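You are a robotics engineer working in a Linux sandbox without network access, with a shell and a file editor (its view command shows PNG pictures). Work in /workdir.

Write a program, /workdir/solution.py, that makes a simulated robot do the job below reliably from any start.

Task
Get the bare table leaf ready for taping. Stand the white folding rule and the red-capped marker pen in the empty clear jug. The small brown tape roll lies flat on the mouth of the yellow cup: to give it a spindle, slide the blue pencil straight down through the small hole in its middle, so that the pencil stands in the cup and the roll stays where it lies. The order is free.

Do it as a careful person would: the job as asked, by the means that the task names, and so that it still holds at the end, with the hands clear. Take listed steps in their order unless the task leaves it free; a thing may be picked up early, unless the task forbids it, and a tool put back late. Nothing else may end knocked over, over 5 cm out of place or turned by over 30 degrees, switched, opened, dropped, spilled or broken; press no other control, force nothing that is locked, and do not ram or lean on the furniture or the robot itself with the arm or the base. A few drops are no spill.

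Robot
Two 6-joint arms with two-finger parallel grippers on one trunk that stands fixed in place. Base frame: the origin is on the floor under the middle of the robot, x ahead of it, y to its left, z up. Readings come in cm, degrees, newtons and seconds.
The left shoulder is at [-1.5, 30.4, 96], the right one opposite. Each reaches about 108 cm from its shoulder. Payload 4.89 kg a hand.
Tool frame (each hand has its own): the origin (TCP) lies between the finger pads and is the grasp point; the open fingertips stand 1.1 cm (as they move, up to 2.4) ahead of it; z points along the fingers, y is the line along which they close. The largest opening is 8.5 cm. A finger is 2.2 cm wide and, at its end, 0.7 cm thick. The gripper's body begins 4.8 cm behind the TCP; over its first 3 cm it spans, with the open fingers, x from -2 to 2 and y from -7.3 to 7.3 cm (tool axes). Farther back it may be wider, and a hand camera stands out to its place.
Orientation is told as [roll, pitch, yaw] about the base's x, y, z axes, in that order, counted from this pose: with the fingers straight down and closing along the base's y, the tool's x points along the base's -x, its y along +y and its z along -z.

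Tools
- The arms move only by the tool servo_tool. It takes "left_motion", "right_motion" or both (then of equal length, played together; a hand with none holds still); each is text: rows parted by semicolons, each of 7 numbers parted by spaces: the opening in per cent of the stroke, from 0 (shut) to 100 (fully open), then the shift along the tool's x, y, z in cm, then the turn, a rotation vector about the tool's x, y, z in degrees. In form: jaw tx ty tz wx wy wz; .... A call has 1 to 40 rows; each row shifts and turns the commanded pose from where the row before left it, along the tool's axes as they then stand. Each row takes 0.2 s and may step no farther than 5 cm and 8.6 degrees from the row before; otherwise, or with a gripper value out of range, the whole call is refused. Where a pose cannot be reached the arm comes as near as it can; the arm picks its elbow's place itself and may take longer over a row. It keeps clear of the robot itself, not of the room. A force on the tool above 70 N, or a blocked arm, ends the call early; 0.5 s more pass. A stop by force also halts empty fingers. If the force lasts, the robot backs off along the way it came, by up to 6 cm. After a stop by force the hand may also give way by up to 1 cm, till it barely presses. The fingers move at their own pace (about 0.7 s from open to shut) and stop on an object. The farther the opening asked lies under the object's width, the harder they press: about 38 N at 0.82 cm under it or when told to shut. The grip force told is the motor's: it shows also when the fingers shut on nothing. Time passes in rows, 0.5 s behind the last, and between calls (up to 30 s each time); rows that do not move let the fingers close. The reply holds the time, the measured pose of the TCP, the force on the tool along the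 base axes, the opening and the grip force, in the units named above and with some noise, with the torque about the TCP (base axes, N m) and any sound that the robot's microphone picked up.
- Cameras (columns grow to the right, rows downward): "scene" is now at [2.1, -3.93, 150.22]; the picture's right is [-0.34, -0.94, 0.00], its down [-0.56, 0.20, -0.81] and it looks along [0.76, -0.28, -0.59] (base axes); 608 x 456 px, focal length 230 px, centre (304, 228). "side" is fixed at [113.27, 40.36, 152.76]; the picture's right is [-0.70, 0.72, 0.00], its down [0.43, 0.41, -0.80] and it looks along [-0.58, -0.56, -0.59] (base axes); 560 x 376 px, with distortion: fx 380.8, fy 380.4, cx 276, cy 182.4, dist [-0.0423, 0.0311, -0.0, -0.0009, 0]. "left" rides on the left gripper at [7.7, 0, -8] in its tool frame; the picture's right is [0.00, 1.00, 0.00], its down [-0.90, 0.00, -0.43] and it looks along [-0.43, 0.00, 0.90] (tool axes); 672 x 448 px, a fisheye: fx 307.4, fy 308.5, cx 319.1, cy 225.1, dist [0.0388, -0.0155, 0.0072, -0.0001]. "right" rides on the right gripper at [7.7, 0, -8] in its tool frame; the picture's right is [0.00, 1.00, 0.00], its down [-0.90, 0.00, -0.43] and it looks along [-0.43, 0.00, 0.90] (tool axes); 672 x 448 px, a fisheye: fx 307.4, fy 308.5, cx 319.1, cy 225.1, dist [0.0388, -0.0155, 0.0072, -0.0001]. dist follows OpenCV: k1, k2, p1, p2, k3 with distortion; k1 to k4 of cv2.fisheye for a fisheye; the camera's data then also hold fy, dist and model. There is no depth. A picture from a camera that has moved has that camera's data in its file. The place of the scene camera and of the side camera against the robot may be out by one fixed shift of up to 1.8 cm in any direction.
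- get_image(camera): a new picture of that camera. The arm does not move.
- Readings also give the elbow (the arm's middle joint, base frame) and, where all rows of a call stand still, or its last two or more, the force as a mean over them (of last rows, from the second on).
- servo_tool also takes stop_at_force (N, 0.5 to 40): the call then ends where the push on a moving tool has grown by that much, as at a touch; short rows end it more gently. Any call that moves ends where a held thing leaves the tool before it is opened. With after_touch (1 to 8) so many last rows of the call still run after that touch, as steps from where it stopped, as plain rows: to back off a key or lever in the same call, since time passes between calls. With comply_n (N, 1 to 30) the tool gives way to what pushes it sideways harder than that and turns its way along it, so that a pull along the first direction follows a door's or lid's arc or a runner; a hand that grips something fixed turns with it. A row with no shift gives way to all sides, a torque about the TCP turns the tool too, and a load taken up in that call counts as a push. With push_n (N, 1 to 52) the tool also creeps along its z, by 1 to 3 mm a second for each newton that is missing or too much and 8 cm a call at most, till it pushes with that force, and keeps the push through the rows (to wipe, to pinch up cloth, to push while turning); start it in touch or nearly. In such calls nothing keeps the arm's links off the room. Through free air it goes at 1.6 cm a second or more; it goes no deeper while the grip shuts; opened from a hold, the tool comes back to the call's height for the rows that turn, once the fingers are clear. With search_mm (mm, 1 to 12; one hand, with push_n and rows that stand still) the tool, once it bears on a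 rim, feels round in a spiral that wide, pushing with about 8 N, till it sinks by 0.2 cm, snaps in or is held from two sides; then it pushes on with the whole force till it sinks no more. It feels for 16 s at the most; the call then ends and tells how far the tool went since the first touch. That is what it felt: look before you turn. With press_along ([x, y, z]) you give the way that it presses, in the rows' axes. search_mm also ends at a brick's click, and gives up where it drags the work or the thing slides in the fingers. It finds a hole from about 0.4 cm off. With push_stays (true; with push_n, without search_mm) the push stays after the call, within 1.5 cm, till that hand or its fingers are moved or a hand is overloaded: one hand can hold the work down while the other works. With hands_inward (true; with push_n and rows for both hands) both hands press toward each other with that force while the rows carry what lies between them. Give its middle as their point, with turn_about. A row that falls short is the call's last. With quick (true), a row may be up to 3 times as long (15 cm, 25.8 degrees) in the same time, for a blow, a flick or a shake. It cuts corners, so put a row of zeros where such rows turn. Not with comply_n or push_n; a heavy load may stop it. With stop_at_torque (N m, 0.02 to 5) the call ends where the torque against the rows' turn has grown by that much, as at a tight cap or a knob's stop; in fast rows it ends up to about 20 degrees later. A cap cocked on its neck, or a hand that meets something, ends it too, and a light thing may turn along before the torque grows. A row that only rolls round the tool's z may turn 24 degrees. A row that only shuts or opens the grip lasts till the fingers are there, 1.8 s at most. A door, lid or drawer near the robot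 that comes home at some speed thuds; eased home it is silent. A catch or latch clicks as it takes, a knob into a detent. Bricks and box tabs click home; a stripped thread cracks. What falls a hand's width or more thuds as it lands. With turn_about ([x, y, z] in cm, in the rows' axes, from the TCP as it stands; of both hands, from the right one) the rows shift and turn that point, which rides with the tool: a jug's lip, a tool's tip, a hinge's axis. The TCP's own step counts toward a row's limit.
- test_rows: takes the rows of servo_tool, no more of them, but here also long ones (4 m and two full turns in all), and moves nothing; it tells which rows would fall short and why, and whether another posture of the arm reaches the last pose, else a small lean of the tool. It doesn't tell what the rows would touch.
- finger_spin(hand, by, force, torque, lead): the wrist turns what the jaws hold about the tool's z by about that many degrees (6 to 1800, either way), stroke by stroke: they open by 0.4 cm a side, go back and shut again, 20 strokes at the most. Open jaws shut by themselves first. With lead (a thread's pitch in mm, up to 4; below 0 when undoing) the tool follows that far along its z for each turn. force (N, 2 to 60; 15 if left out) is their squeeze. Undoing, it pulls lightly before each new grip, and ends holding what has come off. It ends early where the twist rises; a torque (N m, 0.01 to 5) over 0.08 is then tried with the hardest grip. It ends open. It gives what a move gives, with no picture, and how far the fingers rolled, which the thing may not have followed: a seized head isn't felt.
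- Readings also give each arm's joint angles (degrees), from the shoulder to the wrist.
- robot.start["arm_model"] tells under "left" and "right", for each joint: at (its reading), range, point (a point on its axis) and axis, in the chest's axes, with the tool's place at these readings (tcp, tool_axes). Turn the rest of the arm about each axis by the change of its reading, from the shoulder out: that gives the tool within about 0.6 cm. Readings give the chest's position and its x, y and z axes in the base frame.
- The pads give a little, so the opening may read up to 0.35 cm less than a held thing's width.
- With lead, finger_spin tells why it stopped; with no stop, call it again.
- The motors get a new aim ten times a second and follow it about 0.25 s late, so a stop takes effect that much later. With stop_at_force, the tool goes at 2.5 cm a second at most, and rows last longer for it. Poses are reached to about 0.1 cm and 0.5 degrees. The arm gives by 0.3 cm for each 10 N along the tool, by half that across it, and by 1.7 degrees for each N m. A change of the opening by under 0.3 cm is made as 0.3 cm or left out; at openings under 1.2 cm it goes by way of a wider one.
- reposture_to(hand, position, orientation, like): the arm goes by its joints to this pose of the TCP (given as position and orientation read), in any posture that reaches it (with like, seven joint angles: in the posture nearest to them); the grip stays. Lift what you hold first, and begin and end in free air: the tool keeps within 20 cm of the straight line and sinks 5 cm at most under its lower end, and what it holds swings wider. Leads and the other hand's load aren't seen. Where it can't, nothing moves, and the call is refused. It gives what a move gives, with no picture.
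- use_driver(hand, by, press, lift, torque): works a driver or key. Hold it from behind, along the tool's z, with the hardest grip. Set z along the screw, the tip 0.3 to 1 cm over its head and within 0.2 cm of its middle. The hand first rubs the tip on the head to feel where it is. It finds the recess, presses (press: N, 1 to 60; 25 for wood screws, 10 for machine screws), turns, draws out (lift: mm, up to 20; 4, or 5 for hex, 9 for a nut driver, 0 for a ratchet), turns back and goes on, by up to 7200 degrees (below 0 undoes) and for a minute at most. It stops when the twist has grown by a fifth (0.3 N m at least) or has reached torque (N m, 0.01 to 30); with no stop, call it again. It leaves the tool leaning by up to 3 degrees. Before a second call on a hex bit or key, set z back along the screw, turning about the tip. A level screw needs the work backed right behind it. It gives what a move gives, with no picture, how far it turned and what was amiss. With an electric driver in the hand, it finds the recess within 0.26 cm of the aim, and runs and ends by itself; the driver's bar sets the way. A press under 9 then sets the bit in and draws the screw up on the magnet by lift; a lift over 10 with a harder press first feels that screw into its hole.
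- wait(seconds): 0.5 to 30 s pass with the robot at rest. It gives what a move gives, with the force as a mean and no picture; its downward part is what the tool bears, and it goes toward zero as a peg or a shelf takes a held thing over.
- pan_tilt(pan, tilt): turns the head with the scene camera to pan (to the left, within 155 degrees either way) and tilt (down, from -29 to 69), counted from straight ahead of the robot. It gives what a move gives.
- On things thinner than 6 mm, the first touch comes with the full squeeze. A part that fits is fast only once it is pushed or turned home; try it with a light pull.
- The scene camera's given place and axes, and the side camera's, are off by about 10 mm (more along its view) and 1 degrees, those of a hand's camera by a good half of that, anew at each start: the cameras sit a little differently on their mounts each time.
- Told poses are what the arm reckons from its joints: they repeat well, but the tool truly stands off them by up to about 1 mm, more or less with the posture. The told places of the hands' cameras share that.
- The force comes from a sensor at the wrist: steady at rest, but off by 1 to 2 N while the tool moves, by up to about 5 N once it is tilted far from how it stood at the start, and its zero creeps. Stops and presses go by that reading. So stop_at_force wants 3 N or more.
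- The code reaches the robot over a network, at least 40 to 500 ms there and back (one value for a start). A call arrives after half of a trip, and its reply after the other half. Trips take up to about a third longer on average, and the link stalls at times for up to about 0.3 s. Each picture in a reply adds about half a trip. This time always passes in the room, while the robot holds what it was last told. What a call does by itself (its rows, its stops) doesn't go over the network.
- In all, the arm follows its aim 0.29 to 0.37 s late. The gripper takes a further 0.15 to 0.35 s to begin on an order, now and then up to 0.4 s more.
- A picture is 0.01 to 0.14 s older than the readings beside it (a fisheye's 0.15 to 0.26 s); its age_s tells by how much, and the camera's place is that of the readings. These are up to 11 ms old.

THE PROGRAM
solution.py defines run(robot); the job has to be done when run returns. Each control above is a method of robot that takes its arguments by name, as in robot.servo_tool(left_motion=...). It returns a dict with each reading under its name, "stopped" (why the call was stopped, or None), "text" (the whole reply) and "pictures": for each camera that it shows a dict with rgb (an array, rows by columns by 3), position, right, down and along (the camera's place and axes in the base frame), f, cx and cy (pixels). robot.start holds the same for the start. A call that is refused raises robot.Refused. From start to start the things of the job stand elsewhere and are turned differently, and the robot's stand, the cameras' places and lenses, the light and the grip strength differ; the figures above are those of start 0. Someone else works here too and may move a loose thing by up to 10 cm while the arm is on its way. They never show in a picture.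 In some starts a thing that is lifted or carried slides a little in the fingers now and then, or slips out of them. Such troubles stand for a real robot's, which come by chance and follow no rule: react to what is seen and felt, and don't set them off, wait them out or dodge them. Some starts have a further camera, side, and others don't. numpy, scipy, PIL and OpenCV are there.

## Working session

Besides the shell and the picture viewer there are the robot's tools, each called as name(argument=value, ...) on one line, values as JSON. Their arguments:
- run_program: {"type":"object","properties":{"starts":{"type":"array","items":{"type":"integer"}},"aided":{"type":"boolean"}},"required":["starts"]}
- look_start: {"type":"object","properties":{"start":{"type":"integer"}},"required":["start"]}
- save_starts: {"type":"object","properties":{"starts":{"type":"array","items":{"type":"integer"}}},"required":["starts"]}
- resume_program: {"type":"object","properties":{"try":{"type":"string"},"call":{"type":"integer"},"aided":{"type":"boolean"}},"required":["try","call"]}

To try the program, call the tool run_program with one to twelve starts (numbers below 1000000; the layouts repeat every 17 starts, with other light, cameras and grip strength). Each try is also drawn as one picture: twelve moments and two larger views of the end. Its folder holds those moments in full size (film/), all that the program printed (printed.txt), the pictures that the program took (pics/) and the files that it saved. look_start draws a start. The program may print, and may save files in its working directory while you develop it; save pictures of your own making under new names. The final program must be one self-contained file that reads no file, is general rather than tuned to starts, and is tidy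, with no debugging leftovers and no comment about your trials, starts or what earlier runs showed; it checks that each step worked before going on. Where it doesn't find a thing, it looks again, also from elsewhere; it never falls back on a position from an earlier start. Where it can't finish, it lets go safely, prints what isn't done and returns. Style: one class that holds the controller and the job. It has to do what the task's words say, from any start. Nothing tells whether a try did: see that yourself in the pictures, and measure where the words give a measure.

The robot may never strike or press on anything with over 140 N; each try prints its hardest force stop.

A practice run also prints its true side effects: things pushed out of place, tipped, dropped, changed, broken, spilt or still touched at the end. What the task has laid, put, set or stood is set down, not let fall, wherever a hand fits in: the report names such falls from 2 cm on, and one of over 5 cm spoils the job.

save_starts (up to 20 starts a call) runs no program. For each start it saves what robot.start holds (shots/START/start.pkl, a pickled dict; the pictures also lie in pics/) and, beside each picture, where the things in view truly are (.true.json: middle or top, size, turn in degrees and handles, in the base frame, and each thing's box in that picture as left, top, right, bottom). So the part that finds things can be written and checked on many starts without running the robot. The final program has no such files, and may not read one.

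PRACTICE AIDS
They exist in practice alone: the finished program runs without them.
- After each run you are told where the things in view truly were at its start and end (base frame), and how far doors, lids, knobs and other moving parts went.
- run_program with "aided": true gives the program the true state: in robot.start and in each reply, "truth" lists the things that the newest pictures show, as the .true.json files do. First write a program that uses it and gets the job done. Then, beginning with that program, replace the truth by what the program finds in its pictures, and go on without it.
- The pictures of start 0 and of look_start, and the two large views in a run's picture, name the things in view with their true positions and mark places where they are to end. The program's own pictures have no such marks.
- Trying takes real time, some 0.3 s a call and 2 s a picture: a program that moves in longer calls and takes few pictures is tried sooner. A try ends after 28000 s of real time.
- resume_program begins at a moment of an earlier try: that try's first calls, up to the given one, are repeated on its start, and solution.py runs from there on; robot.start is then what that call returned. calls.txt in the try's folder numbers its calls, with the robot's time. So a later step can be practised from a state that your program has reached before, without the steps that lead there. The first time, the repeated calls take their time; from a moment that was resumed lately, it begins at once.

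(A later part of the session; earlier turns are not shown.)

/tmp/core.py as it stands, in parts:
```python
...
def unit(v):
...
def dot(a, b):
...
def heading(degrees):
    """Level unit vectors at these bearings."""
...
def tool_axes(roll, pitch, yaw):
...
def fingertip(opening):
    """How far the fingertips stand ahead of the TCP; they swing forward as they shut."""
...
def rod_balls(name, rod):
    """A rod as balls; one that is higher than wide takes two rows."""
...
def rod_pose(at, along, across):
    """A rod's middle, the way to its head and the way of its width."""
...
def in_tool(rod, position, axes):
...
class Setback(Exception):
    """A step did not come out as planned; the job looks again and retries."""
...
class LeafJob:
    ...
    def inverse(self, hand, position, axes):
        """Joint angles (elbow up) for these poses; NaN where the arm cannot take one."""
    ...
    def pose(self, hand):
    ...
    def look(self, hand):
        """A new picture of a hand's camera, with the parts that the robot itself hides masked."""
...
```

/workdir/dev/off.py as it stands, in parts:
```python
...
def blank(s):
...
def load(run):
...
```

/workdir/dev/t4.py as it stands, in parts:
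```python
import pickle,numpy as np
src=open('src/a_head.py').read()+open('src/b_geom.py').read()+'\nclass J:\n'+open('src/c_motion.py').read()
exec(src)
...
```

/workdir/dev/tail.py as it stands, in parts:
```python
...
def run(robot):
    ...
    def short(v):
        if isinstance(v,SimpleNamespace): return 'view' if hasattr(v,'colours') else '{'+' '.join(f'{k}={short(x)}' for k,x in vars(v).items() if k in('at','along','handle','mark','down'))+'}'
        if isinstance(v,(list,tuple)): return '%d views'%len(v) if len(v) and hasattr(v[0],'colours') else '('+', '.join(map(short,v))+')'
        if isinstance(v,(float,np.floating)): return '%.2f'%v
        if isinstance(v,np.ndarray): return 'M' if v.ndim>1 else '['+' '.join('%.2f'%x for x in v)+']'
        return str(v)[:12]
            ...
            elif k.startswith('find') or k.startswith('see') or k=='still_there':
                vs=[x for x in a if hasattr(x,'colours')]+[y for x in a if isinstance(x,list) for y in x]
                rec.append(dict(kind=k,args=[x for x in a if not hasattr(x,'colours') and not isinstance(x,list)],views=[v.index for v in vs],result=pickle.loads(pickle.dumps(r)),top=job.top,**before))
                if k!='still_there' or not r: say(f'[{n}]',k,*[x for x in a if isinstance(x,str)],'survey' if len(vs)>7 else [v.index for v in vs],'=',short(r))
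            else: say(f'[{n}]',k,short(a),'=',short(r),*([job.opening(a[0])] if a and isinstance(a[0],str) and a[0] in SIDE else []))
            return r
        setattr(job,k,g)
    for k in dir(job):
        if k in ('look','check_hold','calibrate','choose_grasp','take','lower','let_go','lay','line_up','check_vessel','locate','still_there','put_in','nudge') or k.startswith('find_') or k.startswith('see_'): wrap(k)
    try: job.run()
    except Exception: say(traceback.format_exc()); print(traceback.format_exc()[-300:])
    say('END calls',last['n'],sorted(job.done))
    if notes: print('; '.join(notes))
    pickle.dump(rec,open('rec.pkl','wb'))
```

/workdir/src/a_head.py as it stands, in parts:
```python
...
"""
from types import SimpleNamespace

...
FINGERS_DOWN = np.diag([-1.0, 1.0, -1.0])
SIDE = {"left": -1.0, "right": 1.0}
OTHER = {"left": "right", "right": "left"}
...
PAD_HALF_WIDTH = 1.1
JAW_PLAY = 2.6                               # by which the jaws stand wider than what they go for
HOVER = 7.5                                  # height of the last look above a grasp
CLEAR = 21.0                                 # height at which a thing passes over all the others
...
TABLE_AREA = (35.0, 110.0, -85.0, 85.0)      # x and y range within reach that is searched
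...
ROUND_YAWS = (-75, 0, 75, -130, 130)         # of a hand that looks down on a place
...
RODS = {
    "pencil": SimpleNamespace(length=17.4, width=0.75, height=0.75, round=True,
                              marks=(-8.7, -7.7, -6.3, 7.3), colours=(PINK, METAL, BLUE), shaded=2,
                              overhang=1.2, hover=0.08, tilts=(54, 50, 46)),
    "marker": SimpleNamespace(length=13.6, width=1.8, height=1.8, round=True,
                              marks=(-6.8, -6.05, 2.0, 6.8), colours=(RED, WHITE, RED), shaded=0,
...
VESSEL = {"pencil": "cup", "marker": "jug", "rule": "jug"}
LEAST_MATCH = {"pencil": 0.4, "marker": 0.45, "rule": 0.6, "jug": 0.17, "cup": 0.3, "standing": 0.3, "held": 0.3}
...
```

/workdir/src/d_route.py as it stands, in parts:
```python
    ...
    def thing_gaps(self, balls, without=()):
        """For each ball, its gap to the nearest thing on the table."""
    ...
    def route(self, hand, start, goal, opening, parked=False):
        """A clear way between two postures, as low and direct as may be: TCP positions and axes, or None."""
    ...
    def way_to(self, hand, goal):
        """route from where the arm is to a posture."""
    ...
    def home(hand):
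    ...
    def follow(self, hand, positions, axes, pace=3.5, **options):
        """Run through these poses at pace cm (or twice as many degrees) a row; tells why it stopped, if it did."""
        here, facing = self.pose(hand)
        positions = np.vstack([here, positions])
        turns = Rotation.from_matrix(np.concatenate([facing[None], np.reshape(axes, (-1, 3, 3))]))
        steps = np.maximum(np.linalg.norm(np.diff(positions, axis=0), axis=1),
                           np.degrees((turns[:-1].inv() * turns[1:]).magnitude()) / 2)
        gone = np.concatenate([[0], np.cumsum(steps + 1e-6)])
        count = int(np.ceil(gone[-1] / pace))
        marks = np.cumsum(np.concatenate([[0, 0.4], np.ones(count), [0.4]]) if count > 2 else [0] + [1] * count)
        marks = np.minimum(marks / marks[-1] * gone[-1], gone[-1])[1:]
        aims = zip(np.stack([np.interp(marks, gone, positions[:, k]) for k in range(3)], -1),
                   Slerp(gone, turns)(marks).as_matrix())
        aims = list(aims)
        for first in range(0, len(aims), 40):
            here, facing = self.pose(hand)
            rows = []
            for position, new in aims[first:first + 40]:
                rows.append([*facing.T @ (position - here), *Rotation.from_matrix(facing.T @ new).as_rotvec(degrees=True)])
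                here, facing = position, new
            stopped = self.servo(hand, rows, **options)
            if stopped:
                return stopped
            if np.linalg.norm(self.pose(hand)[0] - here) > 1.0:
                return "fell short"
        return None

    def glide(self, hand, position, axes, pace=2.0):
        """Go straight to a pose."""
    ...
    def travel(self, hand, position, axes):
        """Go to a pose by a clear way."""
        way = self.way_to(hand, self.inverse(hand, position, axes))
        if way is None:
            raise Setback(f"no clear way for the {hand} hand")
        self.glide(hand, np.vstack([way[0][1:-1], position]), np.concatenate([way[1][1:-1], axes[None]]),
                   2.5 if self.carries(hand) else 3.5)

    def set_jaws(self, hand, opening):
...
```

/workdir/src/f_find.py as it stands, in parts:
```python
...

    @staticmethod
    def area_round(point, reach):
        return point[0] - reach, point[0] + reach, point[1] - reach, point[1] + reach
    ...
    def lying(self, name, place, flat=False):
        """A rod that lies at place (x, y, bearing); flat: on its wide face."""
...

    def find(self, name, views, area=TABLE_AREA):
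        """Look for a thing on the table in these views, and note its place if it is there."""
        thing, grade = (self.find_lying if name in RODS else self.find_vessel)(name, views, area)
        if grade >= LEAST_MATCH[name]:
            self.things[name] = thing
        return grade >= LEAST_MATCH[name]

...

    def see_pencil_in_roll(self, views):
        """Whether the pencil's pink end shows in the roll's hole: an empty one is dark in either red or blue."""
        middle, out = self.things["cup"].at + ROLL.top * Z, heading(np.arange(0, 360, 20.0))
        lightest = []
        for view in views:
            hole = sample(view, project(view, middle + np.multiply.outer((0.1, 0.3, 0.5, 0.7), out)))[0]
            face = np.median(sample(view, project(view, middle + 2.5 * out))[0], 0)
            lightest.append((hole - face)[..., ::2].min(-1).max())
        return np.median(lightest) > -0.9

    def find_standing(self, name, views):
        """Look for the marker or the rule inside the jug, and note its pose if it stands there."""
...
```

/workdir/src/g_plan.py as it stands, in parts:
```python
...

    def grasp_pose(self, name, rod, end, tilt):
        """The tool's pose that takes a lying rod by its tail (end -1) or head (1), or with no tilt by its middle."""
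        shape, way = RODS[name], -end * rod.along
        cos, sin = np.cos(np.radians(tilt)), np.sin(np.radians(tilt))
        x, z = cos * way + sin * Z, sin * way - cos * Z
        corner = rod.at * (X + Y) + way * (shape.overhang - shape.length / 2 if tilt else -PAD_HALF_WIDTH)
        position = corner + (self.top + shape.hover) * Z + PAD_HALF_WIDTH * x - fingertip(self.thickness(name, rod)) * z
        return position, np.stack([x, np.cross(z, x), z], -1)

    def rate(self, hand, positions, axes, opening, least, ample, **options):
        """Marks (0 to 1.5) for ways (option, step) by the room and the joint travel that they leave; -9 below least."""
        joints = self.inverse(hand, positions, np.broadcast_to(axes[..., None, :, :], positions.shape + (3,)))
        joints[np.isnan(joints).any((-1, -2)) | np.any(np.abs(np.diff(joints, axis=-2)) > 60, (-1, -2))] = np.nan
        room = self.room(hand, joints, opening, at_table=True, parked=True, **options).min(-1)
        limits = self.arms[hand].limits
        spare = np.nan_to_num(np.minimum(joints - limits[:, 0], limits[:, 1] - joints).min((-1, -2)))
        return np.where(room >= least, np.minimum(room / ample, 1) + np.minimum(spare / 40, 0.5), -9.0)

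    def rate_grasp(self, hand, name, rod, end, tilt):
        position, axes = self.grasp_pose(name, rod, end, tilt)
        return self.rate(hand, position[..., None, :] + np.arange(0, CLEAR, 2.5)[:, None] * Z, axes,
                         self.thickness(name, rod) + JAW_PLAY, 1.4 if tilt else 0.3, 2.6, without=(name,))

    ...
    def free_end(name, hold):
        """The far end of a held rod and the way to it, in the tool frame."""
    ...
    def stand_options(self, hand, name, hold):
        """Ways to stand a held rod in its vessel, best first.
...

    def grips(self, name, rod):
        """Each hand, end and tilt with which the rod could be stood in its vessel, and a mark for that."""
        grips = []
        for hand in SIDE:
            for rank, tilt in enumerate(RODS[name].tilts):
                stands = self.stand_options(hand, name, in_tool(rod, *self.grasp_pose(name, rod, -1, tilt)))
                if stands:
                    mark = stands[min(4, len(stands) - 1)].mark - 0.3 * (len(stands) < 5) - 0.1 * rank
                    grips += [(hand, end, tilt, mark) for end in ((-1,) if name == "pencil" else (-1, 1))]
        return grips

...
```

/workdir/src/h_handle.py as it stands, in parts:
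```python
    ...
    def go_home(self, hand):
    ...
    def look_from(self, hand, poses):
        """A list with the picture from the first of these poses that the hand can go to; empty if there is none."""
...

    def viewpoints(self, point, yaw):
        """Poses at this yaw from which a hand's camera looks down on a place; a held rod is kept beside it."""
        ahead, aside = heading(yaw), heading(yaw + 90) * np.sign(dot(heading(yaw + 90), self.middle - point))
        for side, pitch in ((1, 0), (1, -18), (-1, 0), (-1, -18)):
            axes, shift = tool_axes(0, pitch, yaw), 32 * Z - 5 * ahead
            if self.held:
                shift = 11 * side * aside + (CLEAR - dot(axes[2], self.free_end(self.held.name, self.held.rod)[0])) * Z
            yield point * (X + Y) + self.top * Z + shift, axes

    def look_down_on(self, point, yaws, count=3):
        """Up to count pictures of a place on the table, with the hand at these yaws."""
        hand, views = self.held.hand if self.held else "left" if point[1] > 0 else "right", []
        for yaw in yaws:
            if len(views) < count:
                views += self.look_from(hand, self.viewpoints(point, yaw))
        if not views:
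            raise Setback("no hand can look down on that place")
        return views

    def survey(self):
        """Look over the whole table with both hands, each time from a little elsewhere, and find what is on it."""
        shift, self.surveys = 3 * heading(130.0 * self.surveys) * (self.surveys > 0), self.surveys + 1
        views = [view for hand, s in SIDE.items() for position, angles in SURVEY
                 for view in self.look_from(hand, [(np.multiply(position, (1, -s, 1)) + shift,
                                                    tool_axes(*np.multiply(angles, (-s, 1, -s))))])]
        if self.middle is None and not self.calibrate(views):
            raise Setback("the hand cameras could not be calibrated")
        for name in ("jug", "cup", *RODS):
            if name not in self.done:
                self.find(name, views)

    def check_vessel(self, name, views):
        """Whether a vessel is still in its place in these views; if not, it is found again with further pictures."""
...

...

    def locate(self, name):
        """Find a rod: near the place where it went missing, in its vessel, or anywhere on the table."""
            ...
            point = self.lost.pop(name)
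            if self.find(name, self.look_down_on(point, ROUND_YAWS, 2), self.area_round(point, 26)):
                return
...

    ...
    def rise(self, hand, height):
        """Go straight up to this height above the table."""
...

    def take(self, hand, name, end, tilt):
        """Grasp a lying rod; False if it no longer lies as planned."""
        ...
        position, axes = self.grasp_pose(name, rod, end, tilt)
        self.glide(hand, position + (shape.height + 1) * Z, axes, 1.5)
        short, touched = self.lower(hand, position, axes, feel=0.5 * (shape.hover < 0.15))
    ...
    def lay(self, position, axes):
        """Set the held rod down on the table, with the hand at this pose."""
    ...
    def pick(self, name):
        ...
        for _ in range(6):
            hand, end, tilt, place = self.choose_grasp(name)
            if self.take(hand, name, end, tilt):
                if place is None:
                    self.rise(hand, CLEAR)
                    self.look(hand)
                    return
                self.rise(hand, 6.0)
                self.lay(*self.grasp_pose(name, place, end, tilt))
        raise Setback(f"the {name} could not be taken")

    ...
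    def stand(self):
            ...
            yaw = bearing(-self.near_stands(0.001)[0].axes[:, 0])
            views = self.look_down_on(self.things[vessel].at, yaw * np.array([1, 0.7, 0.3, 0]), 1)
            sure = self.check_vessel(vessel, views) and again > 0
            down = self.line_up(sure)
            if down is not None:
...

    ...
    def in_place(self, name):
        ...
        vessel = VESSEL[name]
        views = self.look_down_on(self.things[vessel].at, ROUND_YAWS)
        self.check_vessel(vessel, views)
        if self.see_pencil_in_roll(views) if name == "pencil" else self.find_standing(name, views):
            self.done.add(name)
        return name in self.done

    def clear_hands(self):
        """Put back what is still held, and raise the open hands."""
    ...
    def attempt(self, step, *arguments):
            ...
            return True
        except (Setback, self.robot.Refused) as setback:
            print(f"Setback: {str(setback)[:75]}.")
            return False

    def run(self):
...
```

run_program(starts=[8,9,10,11,12,13,14,15,16], aided=true)

```text
start 8: the program ran to its end; ended at 317 s after 144 calls; force stops 0; side effects: none; picture: runs/012_start8/film.png
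truly, at the start (base frame, cm): marker pen middle [55.6, 0.7, 82.9], turned 131.0 degrees; measuring jug middle [68.8, -21.5, 89.2], turned -42.0 degrees; folding rule middle [70.5, -49.0, 83.7], turned 50.0 degrees; pencil middle [79.5, 32.1, 82.4], turned 94.0 degrees; wetting cup middle [63.1, 14.5, 90.3], turned -136.0 degrees; small tape roll middle [63.1, 14.5, 99.3], turned -136.0 degrees
truly, at the end (base frame, cm): marker pen middle [69.5, -18.8, 89.0], turned 46.0 degrees; measuring jug middle [68.8, -21.5, 89.2], turned -42.0 degrees; folding rule middle [64.8, -23.4, 94.2], turned 42.0 degrees; pencil middle [63.0, 14.3, 91.0], turned 85.0 degrees; wetting cup middle [63.1, 14.5, 90.3], turned -136.0 degrees; small tape roll middle [63.1, 14.5, 99.3], turned -136.0 degrees

start 9: the program ran to its end; ended at 320 s after 144 calls; force stops 0; side effects: none; picture: runs/012_start9/film.png
truly, at the start (base frame, cm): marker pen middle [51.0, 17.1, 82.9], turned -49.0 degrees; measuring jug middle [68.0, 8.5, 89.2], turned 18.0 degrees; folding rule middle [64.6, -28.3, 83.7], turned -143.0 degrees; pencil middle [51.8, 52.5, 82.4], turned -22.0 degrees; wetting cup middle [68.7, 25.0, 90.3], turned -148.0 degrees; small tape roll middle [68.7, 25.0, 99.3], turned -148.0 degrees
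truly, at the end (base frame, cm): marker pen middle [67.9, 10.7, 89.1], turned -116.0 degrees; measuring jug middle [68.0, 8.5, 89.2], turned 18.0 degrees; folding rule middle [64.6, 4.6, 94.1], turned -127.0 degrees; pencil middle [68.8, 25.3, 91.0], turned -122.0 degrees; wetting cup middle [68.7, 25.0, 90.3], turned -148.0 degrees; small tape roll middle [68.7, 25.0, 99.3], turned -148.0 degrees

start 10: the program ran to its end; ended at 865 s after 385 calls; force stops 0; side effects: none; picture: runs/012_start10/film.png
truly, at the start (base frame, cm): marker pen middle [75.7, -9.1, 82.9], turned 2.0 degrees; measuring jug middle [77.4, -33.5, 89.2], turned 96.0 degrees; folding rule middle [57.9, -31.6, 83.7], turned 77.0 degrees; pencil middle [61.8, 40.5, 82.4], turned 121.0 degrees; wetting cup middle [80.0, -16.4, 90.3], turned -79.0 degrees; small tape roll middle [80.0, -16.4, 99.3], turned -79.0 degrees
truly, at the end (base frame, cm): marker pen middle [79.2, -32.6, 89.1], turned -132.0 degrees; measuring jug middle [77.4, -33.5, 89.2], turned 96.0 degrees; folding rule middle [79.6, -38.6, 94.2], turned -64.0 degrees; pencil middle [62.7, 40.7, 82.4], turned 128.0 degrees; wetting cup middle [80.0, -16.4, 90.3], turned -79.0 degrees
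Setback: no hand can look down on that place.
Setback: no hand can look down on that place.
Setback: no hand can look down on that place.
Setback: no hand can look down on that place.
Setback: no hand can look down on that place.
Setback: no hand can look down on that place.
Setback: no hand can look down on that place.
Setback: no hand can look down on that place.
Setback: no hand can look down on that place.
Setback: no hand can look down on that place.
Setback: no hand can look down on that place.
Setback: no hand can look down on that place.
Setback: no hand can look down on that place.
Setback: no hand can look down on that place.
Not done: the pencil does not stand in the cup.

start 11: the program ran to its end; ended at 376 s after 168 calls; force stops 0; side effects: none; picture: runs/012_start11/film.png
truly, at the start (base frame, cm): marker pen middle [58.4, -36.1, 82.9], turned 88.0 degrees; measuring jug middle [80.0, -38.9, 89.2], turned -7.0 degrees; folding rule middle [76.2, -58.8, 83.7], turned 30.0 degrees; pencil middle [80.0, 17.5, 82.4], turned 103.0 degrees; wetting cup middle [64.4, 0.0, 90.3], turned 93.0 degrees; small tape roll middle [64.4, 0.0, 99.3], turned 93.0 degrees
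truly, at the end (base frame, cm): marker pen middle [98.8, -24.1, 83.0], turned 162.0 degrees; measuring jug middle [73.8, -37.6, 89.2], turned -9.0 degrees; folding rule middle [75.0, -40.0, 93.9], turned 135.0 degrees; pencil middle [64.1, -0.1, 91.0], turned 54.0 degrees; wetting cup middle [64.4, 0.0, 90.3], turned 93.0 degrees
Setback: the right hand stopped: stopped in row 20 (right hand): the held thing left.
Setback: no hand can take the marker where it lies.
Setback: no hand can take the marker where it lies.
Setback: no hand can take the marker where it lies.
Setback: no hand can take the marker where it lies.
Setback: no hand can take the marker where it lies.
Setback: no hand can take the marker where it lies.
Setback: no hand can take the marker where it lies.
Setback: no hand can take the marker where it lies.
Setback: no hand can take the marker where it lies.
Setback: no hand can take the marker where it lies.
Setback: no hand can take the marker where it lies.
Setback: no hand can take the marker where it lies.
Setback: no hand can take the marker where it lies.
Setback: the right hand stopped: stopped in row 5 (right hand): the held thing left .
Setback: the right hand stopped: stopped in row 12 (right hand): the held thing left.
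Not done: the marker does not stand in the jug.
moved jug 6.3

start 12: the program ran to its end; ended at 274 s after 119 calls; force stops 0; side effects: none; picture: runs/012_start12/film.png
truly, at the start (base frame, cm): marker pen middle [65.5, 6.8, 82.9], turned 96.0 degrees; measuring jug middle [77.8, -16.2, 89.2], turned 27.0 degrees; folding rule middle [61.8, -38.0, 83.7], turned -38.0 degrees; pencil middle [59.8, 48.4, 82.4], turned 159.0 degrees; wetting cup middle [64.1, 34.2, 90.3], turned -90.0 degrees; small tape roll middle [64.1, 34.2, 99.3], turned -90.0 degrees
truly, at the end (base frame, cm): marker pen middle [78.8, -18.8, 89.1], turned 140.0 degrees; measuring jug middle [77.8, -16.2, 89.2], turned 27.0 degrees; folding rule middle [72.7, -15.7, 94.1], turned -13.0 degrees; pencil middle [59.8, 48.4, 82.4], turned 159.0 degrees; wetting cup middle [64.1, 34.2, 90.3], turned -90.0 degrees; small tape roll middle [64.1, 34.2, 99.3], turned -90.0 degrees
Setback: no clear way for the left hand.
Setback: no clear way for the left hand.
Setback: no clear way for the left hand.
Setback: no clear way for the left hand.
Setback: no clear way for the left hand.
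Setback: no clear way for the left hand.
Setback: no clear way for the left hand.
Setback: no clear way for the left hand.
Setback: no clear way for the left hand.
Setback: no clear way for the left hand.
Setback: no clear way for the left hand.
Setback: no clear way for the left hand.
Setback: no clear way for the left hand.
Setback: no clear way for the left hand.
Not done: the pencil does not stand in the cup.

start 13: the program ran to its end; ended at 612 s after 276 calls; force stops 0; side effects: none; picture: runs/012_start13/film.png
truly, at the start (base frame, cm): marker pen middle [52.7, -26.5, 82.9], turned -148.0 degrees; measuring jug middle [68.9, -44.7, 89.2], turned -79.0 degrees; folding rule middle [48.8, -48.7, 83.7], turned 87.0 degrees; pencil middle [48.4, 22.0, 82.4], turned 130.0 degrees; wetting cup middle [64.6, -2.4, 90.3], turned 165.0 degrees; small tape roll middle [64.6, -2.4, 99.3], turned 165.0 degrees
truly, at the end (base frame, cm): marker pen middle [70.6, -41.1, 89.1], turned -135.0 degrees; measuring jug middle [68.9, -44.7, 89.2], turned -79.0 degrees; folding rule middle [48.8, -48.7, 83.7], turned 87.0 degrees; pencil middle [64.5, -2.4, 91.0], turned 72.0 degrees; wetting cup middle [64.6, -2.4, 90.3], turned 165.0 degrees
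Setback: the rule is not where it was.
Setback: the rule is not where it was.
Setback: the rule is not where it was.
Setback: the rule is not where it was.
Setback: the rule is not where it was.
Setback: the rule is not where it was.
Setback: the rule is not where it was.
Setback: the rule is not where it was.
Setback: the rule is not where it was.
Setback: the rule is not where it was.
Setback: the rule is not where it was.
Setback: the rule is not where it was.
Setback: the rule is not where it was.
Setback: the rule is not where it was.
Not done: the rule does not stand in the jug.

start 14: the program ran to its end; ended at 375 s after 168 calls; force stops 0; side effects: none; picture: runs/012_start14/film.png
truly, at the start (base frame, cm): marker pen middle [57.0, -31.3, 82.9], turned 83.0 degrees; measuring jug middle [79.1, -14.7, 89.2], turned 90.0 degrees; folding rule middle [70.6, -30.5, 83.7], turned 92.0 degrees; pencil middle [81.0, 25.9, 82.4], turned -35.0 degrees; wetting cup middle [59.9, 8.2, 90.3], turned -169.0 degrees; small tape roll middle [59.9, 8.2, 99.3], turned -169.0 degrees
truly, at the end (base frame, cm): marker pen middle [81.8, -17.0, 89.1], turned 156.0 degrees; measuring jug middle [79.1, -14.7, 89.2], turned 90.0 degrees; folding rule middle [75.2, -15.2, 94.2], turned -10.0 degrees; pencil middle [59.6, 8.5, 91.0], turned -67.0 degrees; wetting cup middle [59.9, 8.2, 90.3], turned -169.0 degrees
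Setback: the left hand stopped: stopped in row 9 (left hand): the held thing left th.

start 15: the program ran to its end; ended at 393 s after 176 calls; force stops 0; side effects: none; picture: runs/012_start15/film.png
truly, at the start (base frame, cm): marker pen middle [57.1, 8.2, 82.9], turned 73.0 degrees; measuring jug middle [73.5, -13.4, 89.2], turned -162.0 degrees; folding rule middle [56.8, -30.5, 83.7], turned 154.0 degrees; pencil middle [72.7, 21.6, 82.4], turned 158.0 degrees; wetting cup middle [75.4, 7.6, 90.3], turned 82.0 degrees; small tape roll middle [75.4, 7.6, 99.3], turned 82.0 degrees
truly, at the end (base frame, cm): marker pen middle [76.8, -15.1, 89.1], turned 132.0 degrees; measuring jug middle [73.5, -13.4, 89.2], turned -162.0 degrees; folding rule middle [76.9, -9.2, 94.2], turned -114.0 degrees; pencil middle [75.7, 7.6, 91.0], turned 169.0 degrees; wetting cup middle [75.4, 7.6, 90.3], turned 82.0 degrees

start 16: the program ran to its end; ended at 317 s after 151 calls; force stops 0; side effects: none; picture: runs/012_start16/film.png
truly, at the start (base frame, cm): marker pen middle [63.8, 4.4, 82.9], turned 86.0 degrees; measuring jug middle [77.9, 6.0, 89.2], turned 127.0 degrees; folding rule middle [60.9, -31.2, 83.7], turned 106.0 degrees; pencil middle [66.1, 46.2, 82.4], turned 136.0 degrees; wetting cup middle [83.7, 46.5, 90.3], turned 151.0 degrees
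truly, at the end (base frame, cm): marker pen middle [81.6, 5.8, 89.1], turned -167.0 degrees; measuring jug middle [77.9, 6.0, 89.2], turned 127.0 degrees; folding rule middle [74.9, 6.0, 94.1], turned 167.0 degrees; pencil middle [84.0, 46.6, 91.0], turned -153.0 degrees; wetting cup middle [83.7, 46.5, 90.3], turned 151.0 degrees; small tape roll middle [83.7, 46.5, 99.3], turned 151.0 degrees
```

```bash
cd /workdir; f(){ tail -n +$2 runs/012_start$1/log.txt | grep -v "let_go\|STOP stopped in row [0-9]* (.\{3,6\} \[\|put_in\|find_held" | cut -c1-150; }; echo == 11; f 11 7 | sed -n '14,36p;50,200p' | uniq -f2; echo == 12; f 12 7 | head -4; echo == 10; f 10 7 | head -5; echo == 13; f 13 7 | grep -A6 -m1 "choose_grasp (rule"
```

```text
== 11
 149.8 [72] check_vessel (cup, 3 views) = True
 149.8 [72] see_pencil_in_roll [18, 19, 20] = True
 149.8 [72] choose_grasp (marker) = (right, -1, 50, None)
 160.3 [76] find_lying marker [21] = ({at=[58.27 -36.02 82.93] along=[0.03 1.00 0.00]}, 0.69)
 165.6 [77] lower (right, [58.07 -42.28 84.64], M) = (-0.04, None) 4.44
 169.2 [72] take (right, marker, -1, 50) = True 1.68
 174.2    STOP stopped in row 20 (right hand): the held thing left the tool; the commanded pose is now the measured one [[-0.1, 0.5, 0.0]]
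 174.2    SOUND [85] ['heard: thud']
 185.7    TRUTH [89] marker None -> [98.8, -24.1, 83.0] 162.0 54
 190.3 [92] find_lying marker [24, 25] = ({at=[98.81 -24.13 82.93] along=[-0.95 0.30 0.00]}, 0.75)
 190.3 [86] locate (marker) = None
 190.3 [92] choose_grasp (marker) SETBACK no hand can take the marker where it lies
 261.5 [116] lower (right, [68.08 -59.03 84.77], M) = (-0.07, None) 6.05
 265.1 [112] take (right, rule, -1, 50) = True 3.41
 265.1    STOP stopped in row 12 (right hand): the held thing left the tool; the commanded pose is now the measured one [[2.0, 2.2, 0.6]]
 265.1    SOUND [121] ['heard: thud']
 279.9    TRUTH [126] rule None -> [76.1, -56.7, 82.8] 11.0 90
 284.5 [129] find_lying rule [33, 34] = ({at=[76.13 -56.62 82.88] along=[0.98 0.19 0.00]}, 0.85)
 284.5 [123] locate (rule) = None
 284.5 [129] choose_grasp (rule) = (right, -1, 50, None)
 293.5 [132] find_lying rule [35] = ({at=[76.14 -56.67 82.88] along=[0.98 0.19 0.00]}, 0.88)
 299.0 [133] lower (right, [67.48 -58.33 84.77], M) = (0.04, None) 6.0
 302.6 [129] take (right, rule, -1, 50) = True 3.41
 317.4 [143] find_vessel jug [38] = ({at=[72.34 -37.17 82.03] handle=350.63}, 0.63)
 317.4 [143] still_there jug [38] = False
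 328.7 [149] find_vessel jug [38, 39, 40] = ({at=[72.27 -37.06 82.03] handle=351.24}, 0.59)
 328.7 [149] find_standing pencil [38, 39, 40] = False
 328.7 [143] check_vessel (jug, 1 views) = False
 337.3 [149] line_up (False) = ([74.17 -38.96 102.95], M)
 349.5 [152] lower (right, [74.17 -38.96 102.95], M) = (0.13, stopped in r) 3.41
 350.6 [156] find_vessel jug [42] = ({at=[72.42 -37.25 82.03] handle=351.24}, 0.47)
 361.6    TRUTH [161] rule None -> [75.0, -40.0, 93.9] 135.0 90
 370.8 [167] find_vessel jug [43, 44, 45] = ({at=[72.19 -37.20 82.03] handle=351.47}, 0.47)
 370.8 [167] check_vessel (jug, 3 views) = True
 370.8 [167] find_standing rule [43, 44, 45] = True
 376.1 END calls 168 ['pencil', 'rule']
== 12
  61.5 [38] choose_grasp (pencil) = (left, -1, 54, None)
  88.1 [38] take (left, pencil, -1, 54) SETBACK no clear way for the left hand
  88.1 [39] choose_grasp (pencil) = (left, -1, 54, None)
  88.1 [39] take (left, pencil, -1, 54) SETBACK no clear way for the left hand
== 10
  65.0 [38] choose_grasp (pencil) = (left, -1, 46, None)
  95.2 [42] find_lying pencil [12] = ({at=[61.92 40.53 82.42] along=[-0.51 0.86 0.00]}, 0.82)
 104.4 [43] lower (left, [66.27 33.23 84.62], M) = (-0.20, stopped in r) 3.33
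 109.4 [38] take (left, pencil, -1, 46) = True 0.75
 125.7 [54] lower (left, [66.32 33.23 84.53], M) = (-0.00, stopped in r) 0.75
== 13
 276.9 [132] choose_grasp (rule) = (right, 1, 50, None)
 284.4 [135] find_lying rule [35] = ({at=[49.20 -43.23 83.76] along=[0.04 1.00 0.00]}, 0.61)
 284.4 [132] take (right, rule, 1, 50) = False 4.32
 284.4 [135] choose_grasp (rule) = (right, 1, 50, None)
 288.4 [138] find_lying rule [36] = ({at=[48.98 -47.13 83.76] along=[0.05 1.00 0.00]}, 0.51)
 288.4 [135] take (right, rule, 1, 50) SETBACK the rule is not where it was
 304.9 [145] find_lying rule [37, 38] = ({at=[49.00 -48.58 83.76] along=[0.04 1.00 0.00]}, 0.86)
```

```bash
cd /workdir; cat > /tmp/v.py <<'E'
import sys; sys.path.insert(0,'/workdir/dev')
from off import *
V,E=load('012_start11'); a=[V[23],V[24]]
for v in a: print(v.tool[0],v.tool[1][:,2])
print([ (e['kind'],e['result'][0].at,round(e['result'][1],2)) for e in E[:2]])
V2,E2=load('012_start13'); j=blank(0)
ims=[np.ascontiguousarray(v.rgb[...,::-1]) for v in a+[V2[35],V2[36]]]
cv2.imwrite('/tmp/a.png',np.vstack([np.hstack(ims[:2]),np.hstack(ims[2:])]))
E
python3 /tmp/v.py; sed -n '83,88p' runs/012_start11/calls.txt
```

```text
[ 58.15 -42.23 103.11] [ 0.02  0.77 -0.64]
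[ 77.47 -22.33 114.06] [-0. -0. -1.]
[('find_vessel', array([ 78.44, -38.51,  82.03]), np.float64(0.48)), ('find_vessel', array([64.35,  0.17, 82.03]), np.float64(0.8))]
83 174.2 s wait
84 174.3 s get_image
85 179.4 s servo_tool
86 181.7 s servo_tool
87 184.7 s servo_tool
88 185.7 s wait
```

View /tmp/a.png

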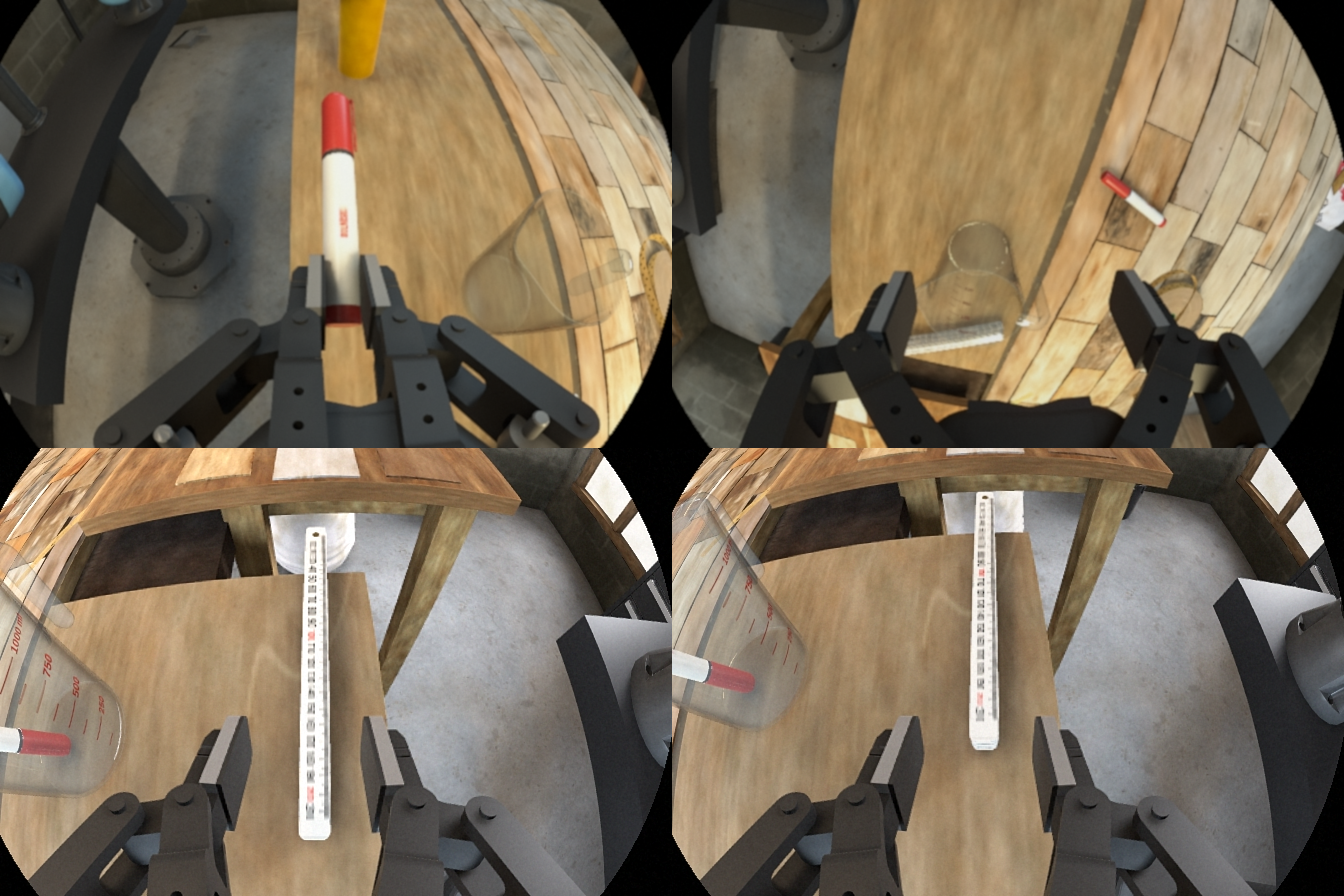

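```bash
cd /workdir; python3 - <<'E'
def sub(f,a,b,n=1):
    s=open(f).read(); assert s.count(a)>=1,(f,a); open(f,'w').write(s.replace(a,b) if n==0 else s.replace(a,b,n))
s=open('src/g_plan.py').read()
a=s.index('    def grasp_pose('); b=s.index('    def rate(')
s=s[:a]+'''    def grasp_pose(self, name, rod, grip):
        """The tool's pose that takes a lying rod, grip.inset from its tail (grip.end -1) or head (1)."""
        shape, way = RODS[name], -grip.end * rod.along
        cos, sin = np.cos(np.radians(grip.tilt)), np.sin(np.radians(grip.tilt))
        x, z = cos * way + sin * Z, sin * way - cos * Z
        corner = rod.at * (X + Y) + way * (grip.inset - shape.length / 2) + (self.top + shape.hover) * Z
        position = corner + PAD_HALF_WIDTH * x - fingertip(self.thickness(name, rod)) * z
        return position, np.stack([x, np.cross(z, x), z], -1)

'''+s[b:]
a=s.index('    def rate_grasp('); b=s.index('    @staticmethod\n    def free_end')
s=s[:a]+'''    def rate_grasp(self, name, rod, grip, height, least):
        """rate for taking a lying rod and lifting it to a height."""
        position, axes = self.grasp_pose(name, rod, grip)
        return self.rate(grip.hand, position[..., None, :] + np.arange(0, height, 2.5)[:, None] * Z, axes,
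                         self.thickness(name, rod) + JAW_PLAY, least, 2.6, without=(name,))

    def can_approach(self, name, rod, grip):
        """Whether the hand has a clear way from home to above its grasp."""
        position, axes = self.grasp_pose(name, rod, grip)
        ends = self.inverse(grip.hand, np.array([self.home(grip.hand), position + HOVER * Z]), np.array([FINGERS_DOWN, axes]))
        return bool(self.route(grip.hand, *ends, self.thickness(name, rod) + JAW_PLAY + 0.2, parked=True))

'''+s[b:]
a=s.index('    def grips(')
s=s[:a]+'''    def standing_grips(self, name, rod):
        """The grips with which the rod could be stood in its vessel, each with a mark for that."""
        grips = []
        for hand in SIDE:
            for rank, tilt in enumerate(RODS[name].tilts):
                grip = SimpleNamespace(hand=hand, end=-1, tilt=tilt, inset=RODS[name].overhang)
                stands = self.stand_options(hand, name, in_tool(rod, *self.grasp_pose(name, rod, grip)))
                if stands:
                    grip.mark = stands[min(4, len(stands) - 1)].mark - 0.3 * (len(stands) < 5) - 0.1 * rank
                    grips += [grip] if name == "pencil" else [grip, SimpleNamespace(**{**vars(grip), "end": 1})]
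        return grips

    def choose_grasp(self, name):
        """The best grip for a lying rod, and where the rod has to be laid with it first, if anywhere."""
        rod, shape = self.things[name], RODS[name]
        grips = self.standing_grips(name, rod)
        marks = [self.rate_grasp(name, rod, grip, CLEAR, 1.4) + grip.mark for grip in grips]
        lifted = rod_balls(name, rod) + np.arange(0, CLEAR, 2.0)[:, None, None] * np.append(Z, 0)
        if self.thing_gaps(lifted, (name,)).min() > 0.8:
            for grip in (grips[k] for k in np.argsort(marks)[::-1] if marks[k] > 0):
                if self.can_approach(name, rod, grip):
                    return grip, None

        aims = [self.things["jug"].at, self.things["cup"].at, self.middle]
        goals = [rod.at + unit(aim - rod.at) * far for aim in aims for far in np.arange(0, np.linalg.norm(aim - rod.at), 6.0)]
        places = np.array([(*goal[:2], angle) for goal in goals for angle in range(0, 360, 30)])
        laid = self.lying(name, places, self.thickness(name, rod) > shape.width)
        after = np.max([self.rate_grasp(name, laid, grip, CLEAR, 1.8) + grip.mark for grip in grips]
                       + [np.full(len(places), -9.0)], 0)
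        after -= 0.02 * np.linalg.norm(laid.at - rod.at, axis=-1) + 0.05 * np.arccos(np.clip(laid.along @ rod.along, -1, 1))
        after[self.thing_gaps(rod_balls(name, laid), (name,)).min(-1) < 3.5] = -99.0
        moves = []
        for hand, end, tilt, inset in product(SIDE, (-1, 1), (0, 25, 50), (shape.length / 2 - PAD_HALF_WIDTH, 2.2)):
            grip = SimpleNamespace(hand=hand, end=end, tilt=tilt, inset=inset)
            mark = self.rate_grasp(name, rod, grip, HOVER + 1, 0.3)
            if mark > 0:
                marks = after + np.minimum(mark, self.rate_grasp(name, laid, grip, HOVER + 1, 1.0))
                moves.append((marks.max() - 0.004 * tilt - 0.3 * (inset < 3), grip, marks.argmax()))
        for mark, grip, best in sorted(moves, key=lambda move: -move[0]):
            if mark > -3 and self.can_approach(name, rod, grip):
                return grip, rod_pose(laid.at[best], laid.along[best], laid.across[best])
        raise Setback(f"no hand can take the {name} where it lies")
'''
open('src/g_plan.py','w').write(s)
sub('src/a_head.py','from types import','from itertools import product\nfrom types import')

s=open('src/f_find.py').read()
a=s.index('    def find(self'); b=s.index('    def see_pencil')
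s=s[:a]+'''    def best_match(self, name, views, area):
        """The pose of a thing on the table that these views show within an area, or None."""
        thing, grade = (self.find_lying if name in RODS else self.find_vessel)(name, views, area)
        return thing if grade >= LEAST_MATCH[name] else None

    def find(self, name, views, area=TABLE_AREA):
        """Look for a thing on the table in these views, and note its pose if it is there."""
        thing = self.best_match(name, views, area)
        if thing is not None:
            self.things[name] = thing
        return thing is not None

    def still_there(self, name, views, within=1.0):
        """Whether these views show a thing as it was last seen; if so, its pose is refined."""
        last = self.things[name]
        thing = self.best_match(name, views, self.area_round(last.at, 24 if name in RODS else 12))
        if thing is None or np.linalg.norm(thing.at - last.at) > within:
            return False
        if name in RODS:
            if not RODS[name].round:
                thing.along = thing.along * np.sign(dot(thing.along, last.along))
            if dot(thing.along, last.along) < 0.995 or self.thickness(name, thing) != self.thickness(name, last):
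                return False
            last.along, last.across = thing.along, thing.across
        last.at = thing.at
        return True

'''+s[b:]
open('src/f_find.py','w').write(s)

s=open('src/h_handle.py').read()
a=s.index('    def viewpoints('); b=s.index('    def survey(')
s=s[:a]+'''    def viewpoints(self, point, yaw):
        """Poses at this yaw from which a hand's camera looks down on a place; a held rod is kept beside it."""
        ahead, aside = heading(yaw), heading(yaw + 90) * np.sign(dot(heading(yaw + 90), self.middle - point))
        for side, pitch, back in ((1, 0, 0), (1, 18, 0), (-1, 0, 0), (-1, 18, 0), (1, 36, 9), (-1, 36, 9)):
            axes, shift = tool_axes(0, -pitch, yaw), 32 * Z - 5 * ahead
            if self.held:
                shift = 11 * side * aside + (CLEAR - dot(axes[2], self.free_end(self.held.name, self.held.rod)[0])) * Z
            yield point * (X + Y) + self.top * Z + shift - back * ahead, axes

    def look_down_on(self, point, yaws=ROUND_YAWS, count=2):
        """Up to count pictures of a place on the table, with the hand at these yaws."""
        hand, views = self.held.hand if self.held else "left" if point[1] > 0 else "right", []
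        for yaw in yaws:
            if len(views) < count:
                views += self.look_from(hand, self.viewpoints(point, yaw))
        return views

'''+s[b:]
a=s.index('    def check_vessel('); b=s.index('    def locate(')
s=s[:a]+'''    def confirm(self, name, views):
        """Whether a thing has stayed in its place. If these views do not show it there, further ones settle where it is."""
        if views and self.still_there(name, views):
            return True
        last = self.things[name].at
        views = self.look_down_on(last) + views
        if views and self.still_there(name, views):
            return True
        if not (views and self.find(name, views, self.area_round(last, 26 if name in RODS else 15))):
            raise self.lose(name, "is not where it was")
        for rod in self.done:
            if VESSEL[rod] == name == "jug" and not self.find_standing(rod, views):
                self.things[rod].at = self.things[rod].at + self.things[name].at - last
        return False

    def lose(self, name, how):
        """Forget a thing's pose, and give the setback that tells of it."""
        self.lost[name] = self.things.pop(name).at
        return Setback(f"the {name} {how}")

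'''+s[b:]
s=s.replace('''            if self.find(name, self.look_down_on(point, ROUND_YAWS, 2), self.area_round(point, 26)):''','''            views = self.look_down_on(point)
            if views and self.find(name, views, self.area_round(point, 26)):''')
a=s.index('    def take('); b=s.index('        self.glide(hand, position + (shape.height + 1)')
s=s[:a]+'''    def hover_over(self, name, grip):
        """Bring the open fingers to just above their grasp."""
        opening = self.thickness(name, self.things[name]) + JAW_PLAY
        self.go_home(OTHER[grip.hand])
        if self.jaws[grip.hand] != opening:
            self.set_jaws(grip.hand, opening)
        position, axes = self.grasp_pose(name, self.things[name], grip)
        self.travel(grip.hand, position + HOVER * Z, axes)

    def take(self, name, grip):
        """Grasp a lying rod; False if it no longer lies as planned."""
        hand, shape, thickness = grip.hand, RODS[name], self.thickness(name, self.things[name])
        self.hover_over(name, grip)
        if not self.confirm(name, [self.look(hand)]):
            return False
        self.hover_over(name, grip)
        position, axes = self.grasp_pose(name, self.things[name], grip)
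'''+s[b:]
s=s.replace('''            hand, end, tilt, place = self.choose_grasp(name)
            if self.take(hand, name, end, tilt):
                if place is None:
                    self.rise(hand, CLEAR)
                    self.look(hand)
                    return
                self.rise(hand, 6.0)
                self.lay(*self.grasp_pose(name, place, end, tilt))''','''            grip, place = self.choose_grasp(name)
            if self.take(name, grip):
                if place is None:
                    self.rise(grip.hand, CLEAR)
                    self.look(grip.hand)
                    return
                self.rise(grip.hand, 6.0)
                self.lay(*self.grasp_pose(name, place, grip))''')
s=s.replace('''            views = self.look_down_on(self.things[vessel].at, yaw * np.array([1, 0.7, 0.3, 0]), 1)
            sure = self.check_vessel(vessel, views) and again > 0
''','''            views = self.look_down_on(self.things[vessel].at, yaw * np.array([1, 0.7, 0.3, 0]), 1)
            sure = bool(views) and self.confirm(vessel, views) and again > 0
''')
s=s.replace('''        views = self.look_down_on(self.things[vessel].at, ROUND_YAWS)
        self.check_vessel(vessel, views)
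''','''        views = self.look_down_on(self.things[vessel].at, count=3)
        self.confirm(vessel, views)
''')
s=s.replace('''            self.done.add(name)
''','''            self.done.add(name)
            if name == "pencil":
                self.things.pop(name, None)
''')
s=s.replace('''        except (Setback, self.robot.Refused) as setback:
            print(f"Setback: {str(setback)[:75]}.")''','''        except (Setback, self.robot.Refused) as setback:
            print(f"Setback: {setback}.")''')
open('src/h_handle.py','w').write(s)
sub('src/d_route.py','''        way = self.way_to(hand, self.inverse(hand, position, axes))
''','''        here, facing = self.pose(hand)
        if np.linalg.norm(position - here) < 1.2 and np.trace(facing.T @ axes) > 2.98:
            return self.glide(hand, position, axes)
        way = self.way_to(hand, self.inverse(hand, position, axes))
''')
sub('dev/tail.py',"'check_vessel',","'confirm',")
sub('dev/tail.py',"if k in('at','along','handle','mark','down')","if k in('at','along','handle','hand','end','tilt','inset')")
# compact printing in development
sub('dev/tail.py',"    try: job.run()\n","""    import builtins; said=[]
    globals()['print']=lambda *a,**k: builtins.print(*a,**k) if k else said.append('slip' if 'left the tool' in str(a[0]) else str(a[0])[-300:])
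    try: job.run()
""")
sub('dev/tail.py',"    if notes: print('; '.join(notes))\n","""    if notes or said: builtins.print('; '.join([f'{x} x{said.count(x)}' for x in dict.fromkeys(said)]+notes))
""")
E
bash dev/build.sh; cat dev/t11.py
```

```text
from off import *
for s in map(int,sys.argv[1:]) if len(sys.argv)>1 else range(17):
    j=blank(s); T=truth(s)
    for n in RODS: T[n].across=np.cross(Z,T[n].along)
    j.things=T; out='%2d '%s
    for n in RODS:
        t0=time.time()
        try: h,e,t,laid=j.choose_grasp(n)
        except Setback as err: out+='| %s FAIL'%n; continue
        r=T[n]
        if laid is not None:
            out+='| %s RELAY %s %.0fcm %.0fdeg'%(n[0],h[0],np.linalg.norm(laid.at-r.at),np.degrees(np.arccos(np.clip(laid.along@r.along,-1,1))))
            r=T[n]=laid; h,e,t,laid=j.choose_grasp(n)
        p,R=j.grasp_pose(n,r,e,t); hold=in_tool(r,p,R); st=j.stand_options(h,n,hold)
        ok=[j.route(h,j.inverse(h,p+HOVER*Z,R),j.inverse(h,o.aside,o.axes),2,rod_balls(n,hold),(n,)) is not None for o in st[:3]]
        ok0=j.route(h,j.joints(h),j.inverse(h,p+HOVER*Z,R),5) is not None
        out+='| %s %s e%d t%d g%.2f s%.2f n%d %s %s %.1fs'%(n[0],h[0],e,t,j.rate_grasp(h,n,r,e,t),st[0].mark,len(st),int(ok0),''.join(str(int(k)) for k in ok),time.time()-t0)
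        if n=='pencil': del T[n]
        else: T[n]=in_base(hold,st[0].down,st[0].axes)
    print(out,flush=True)
```

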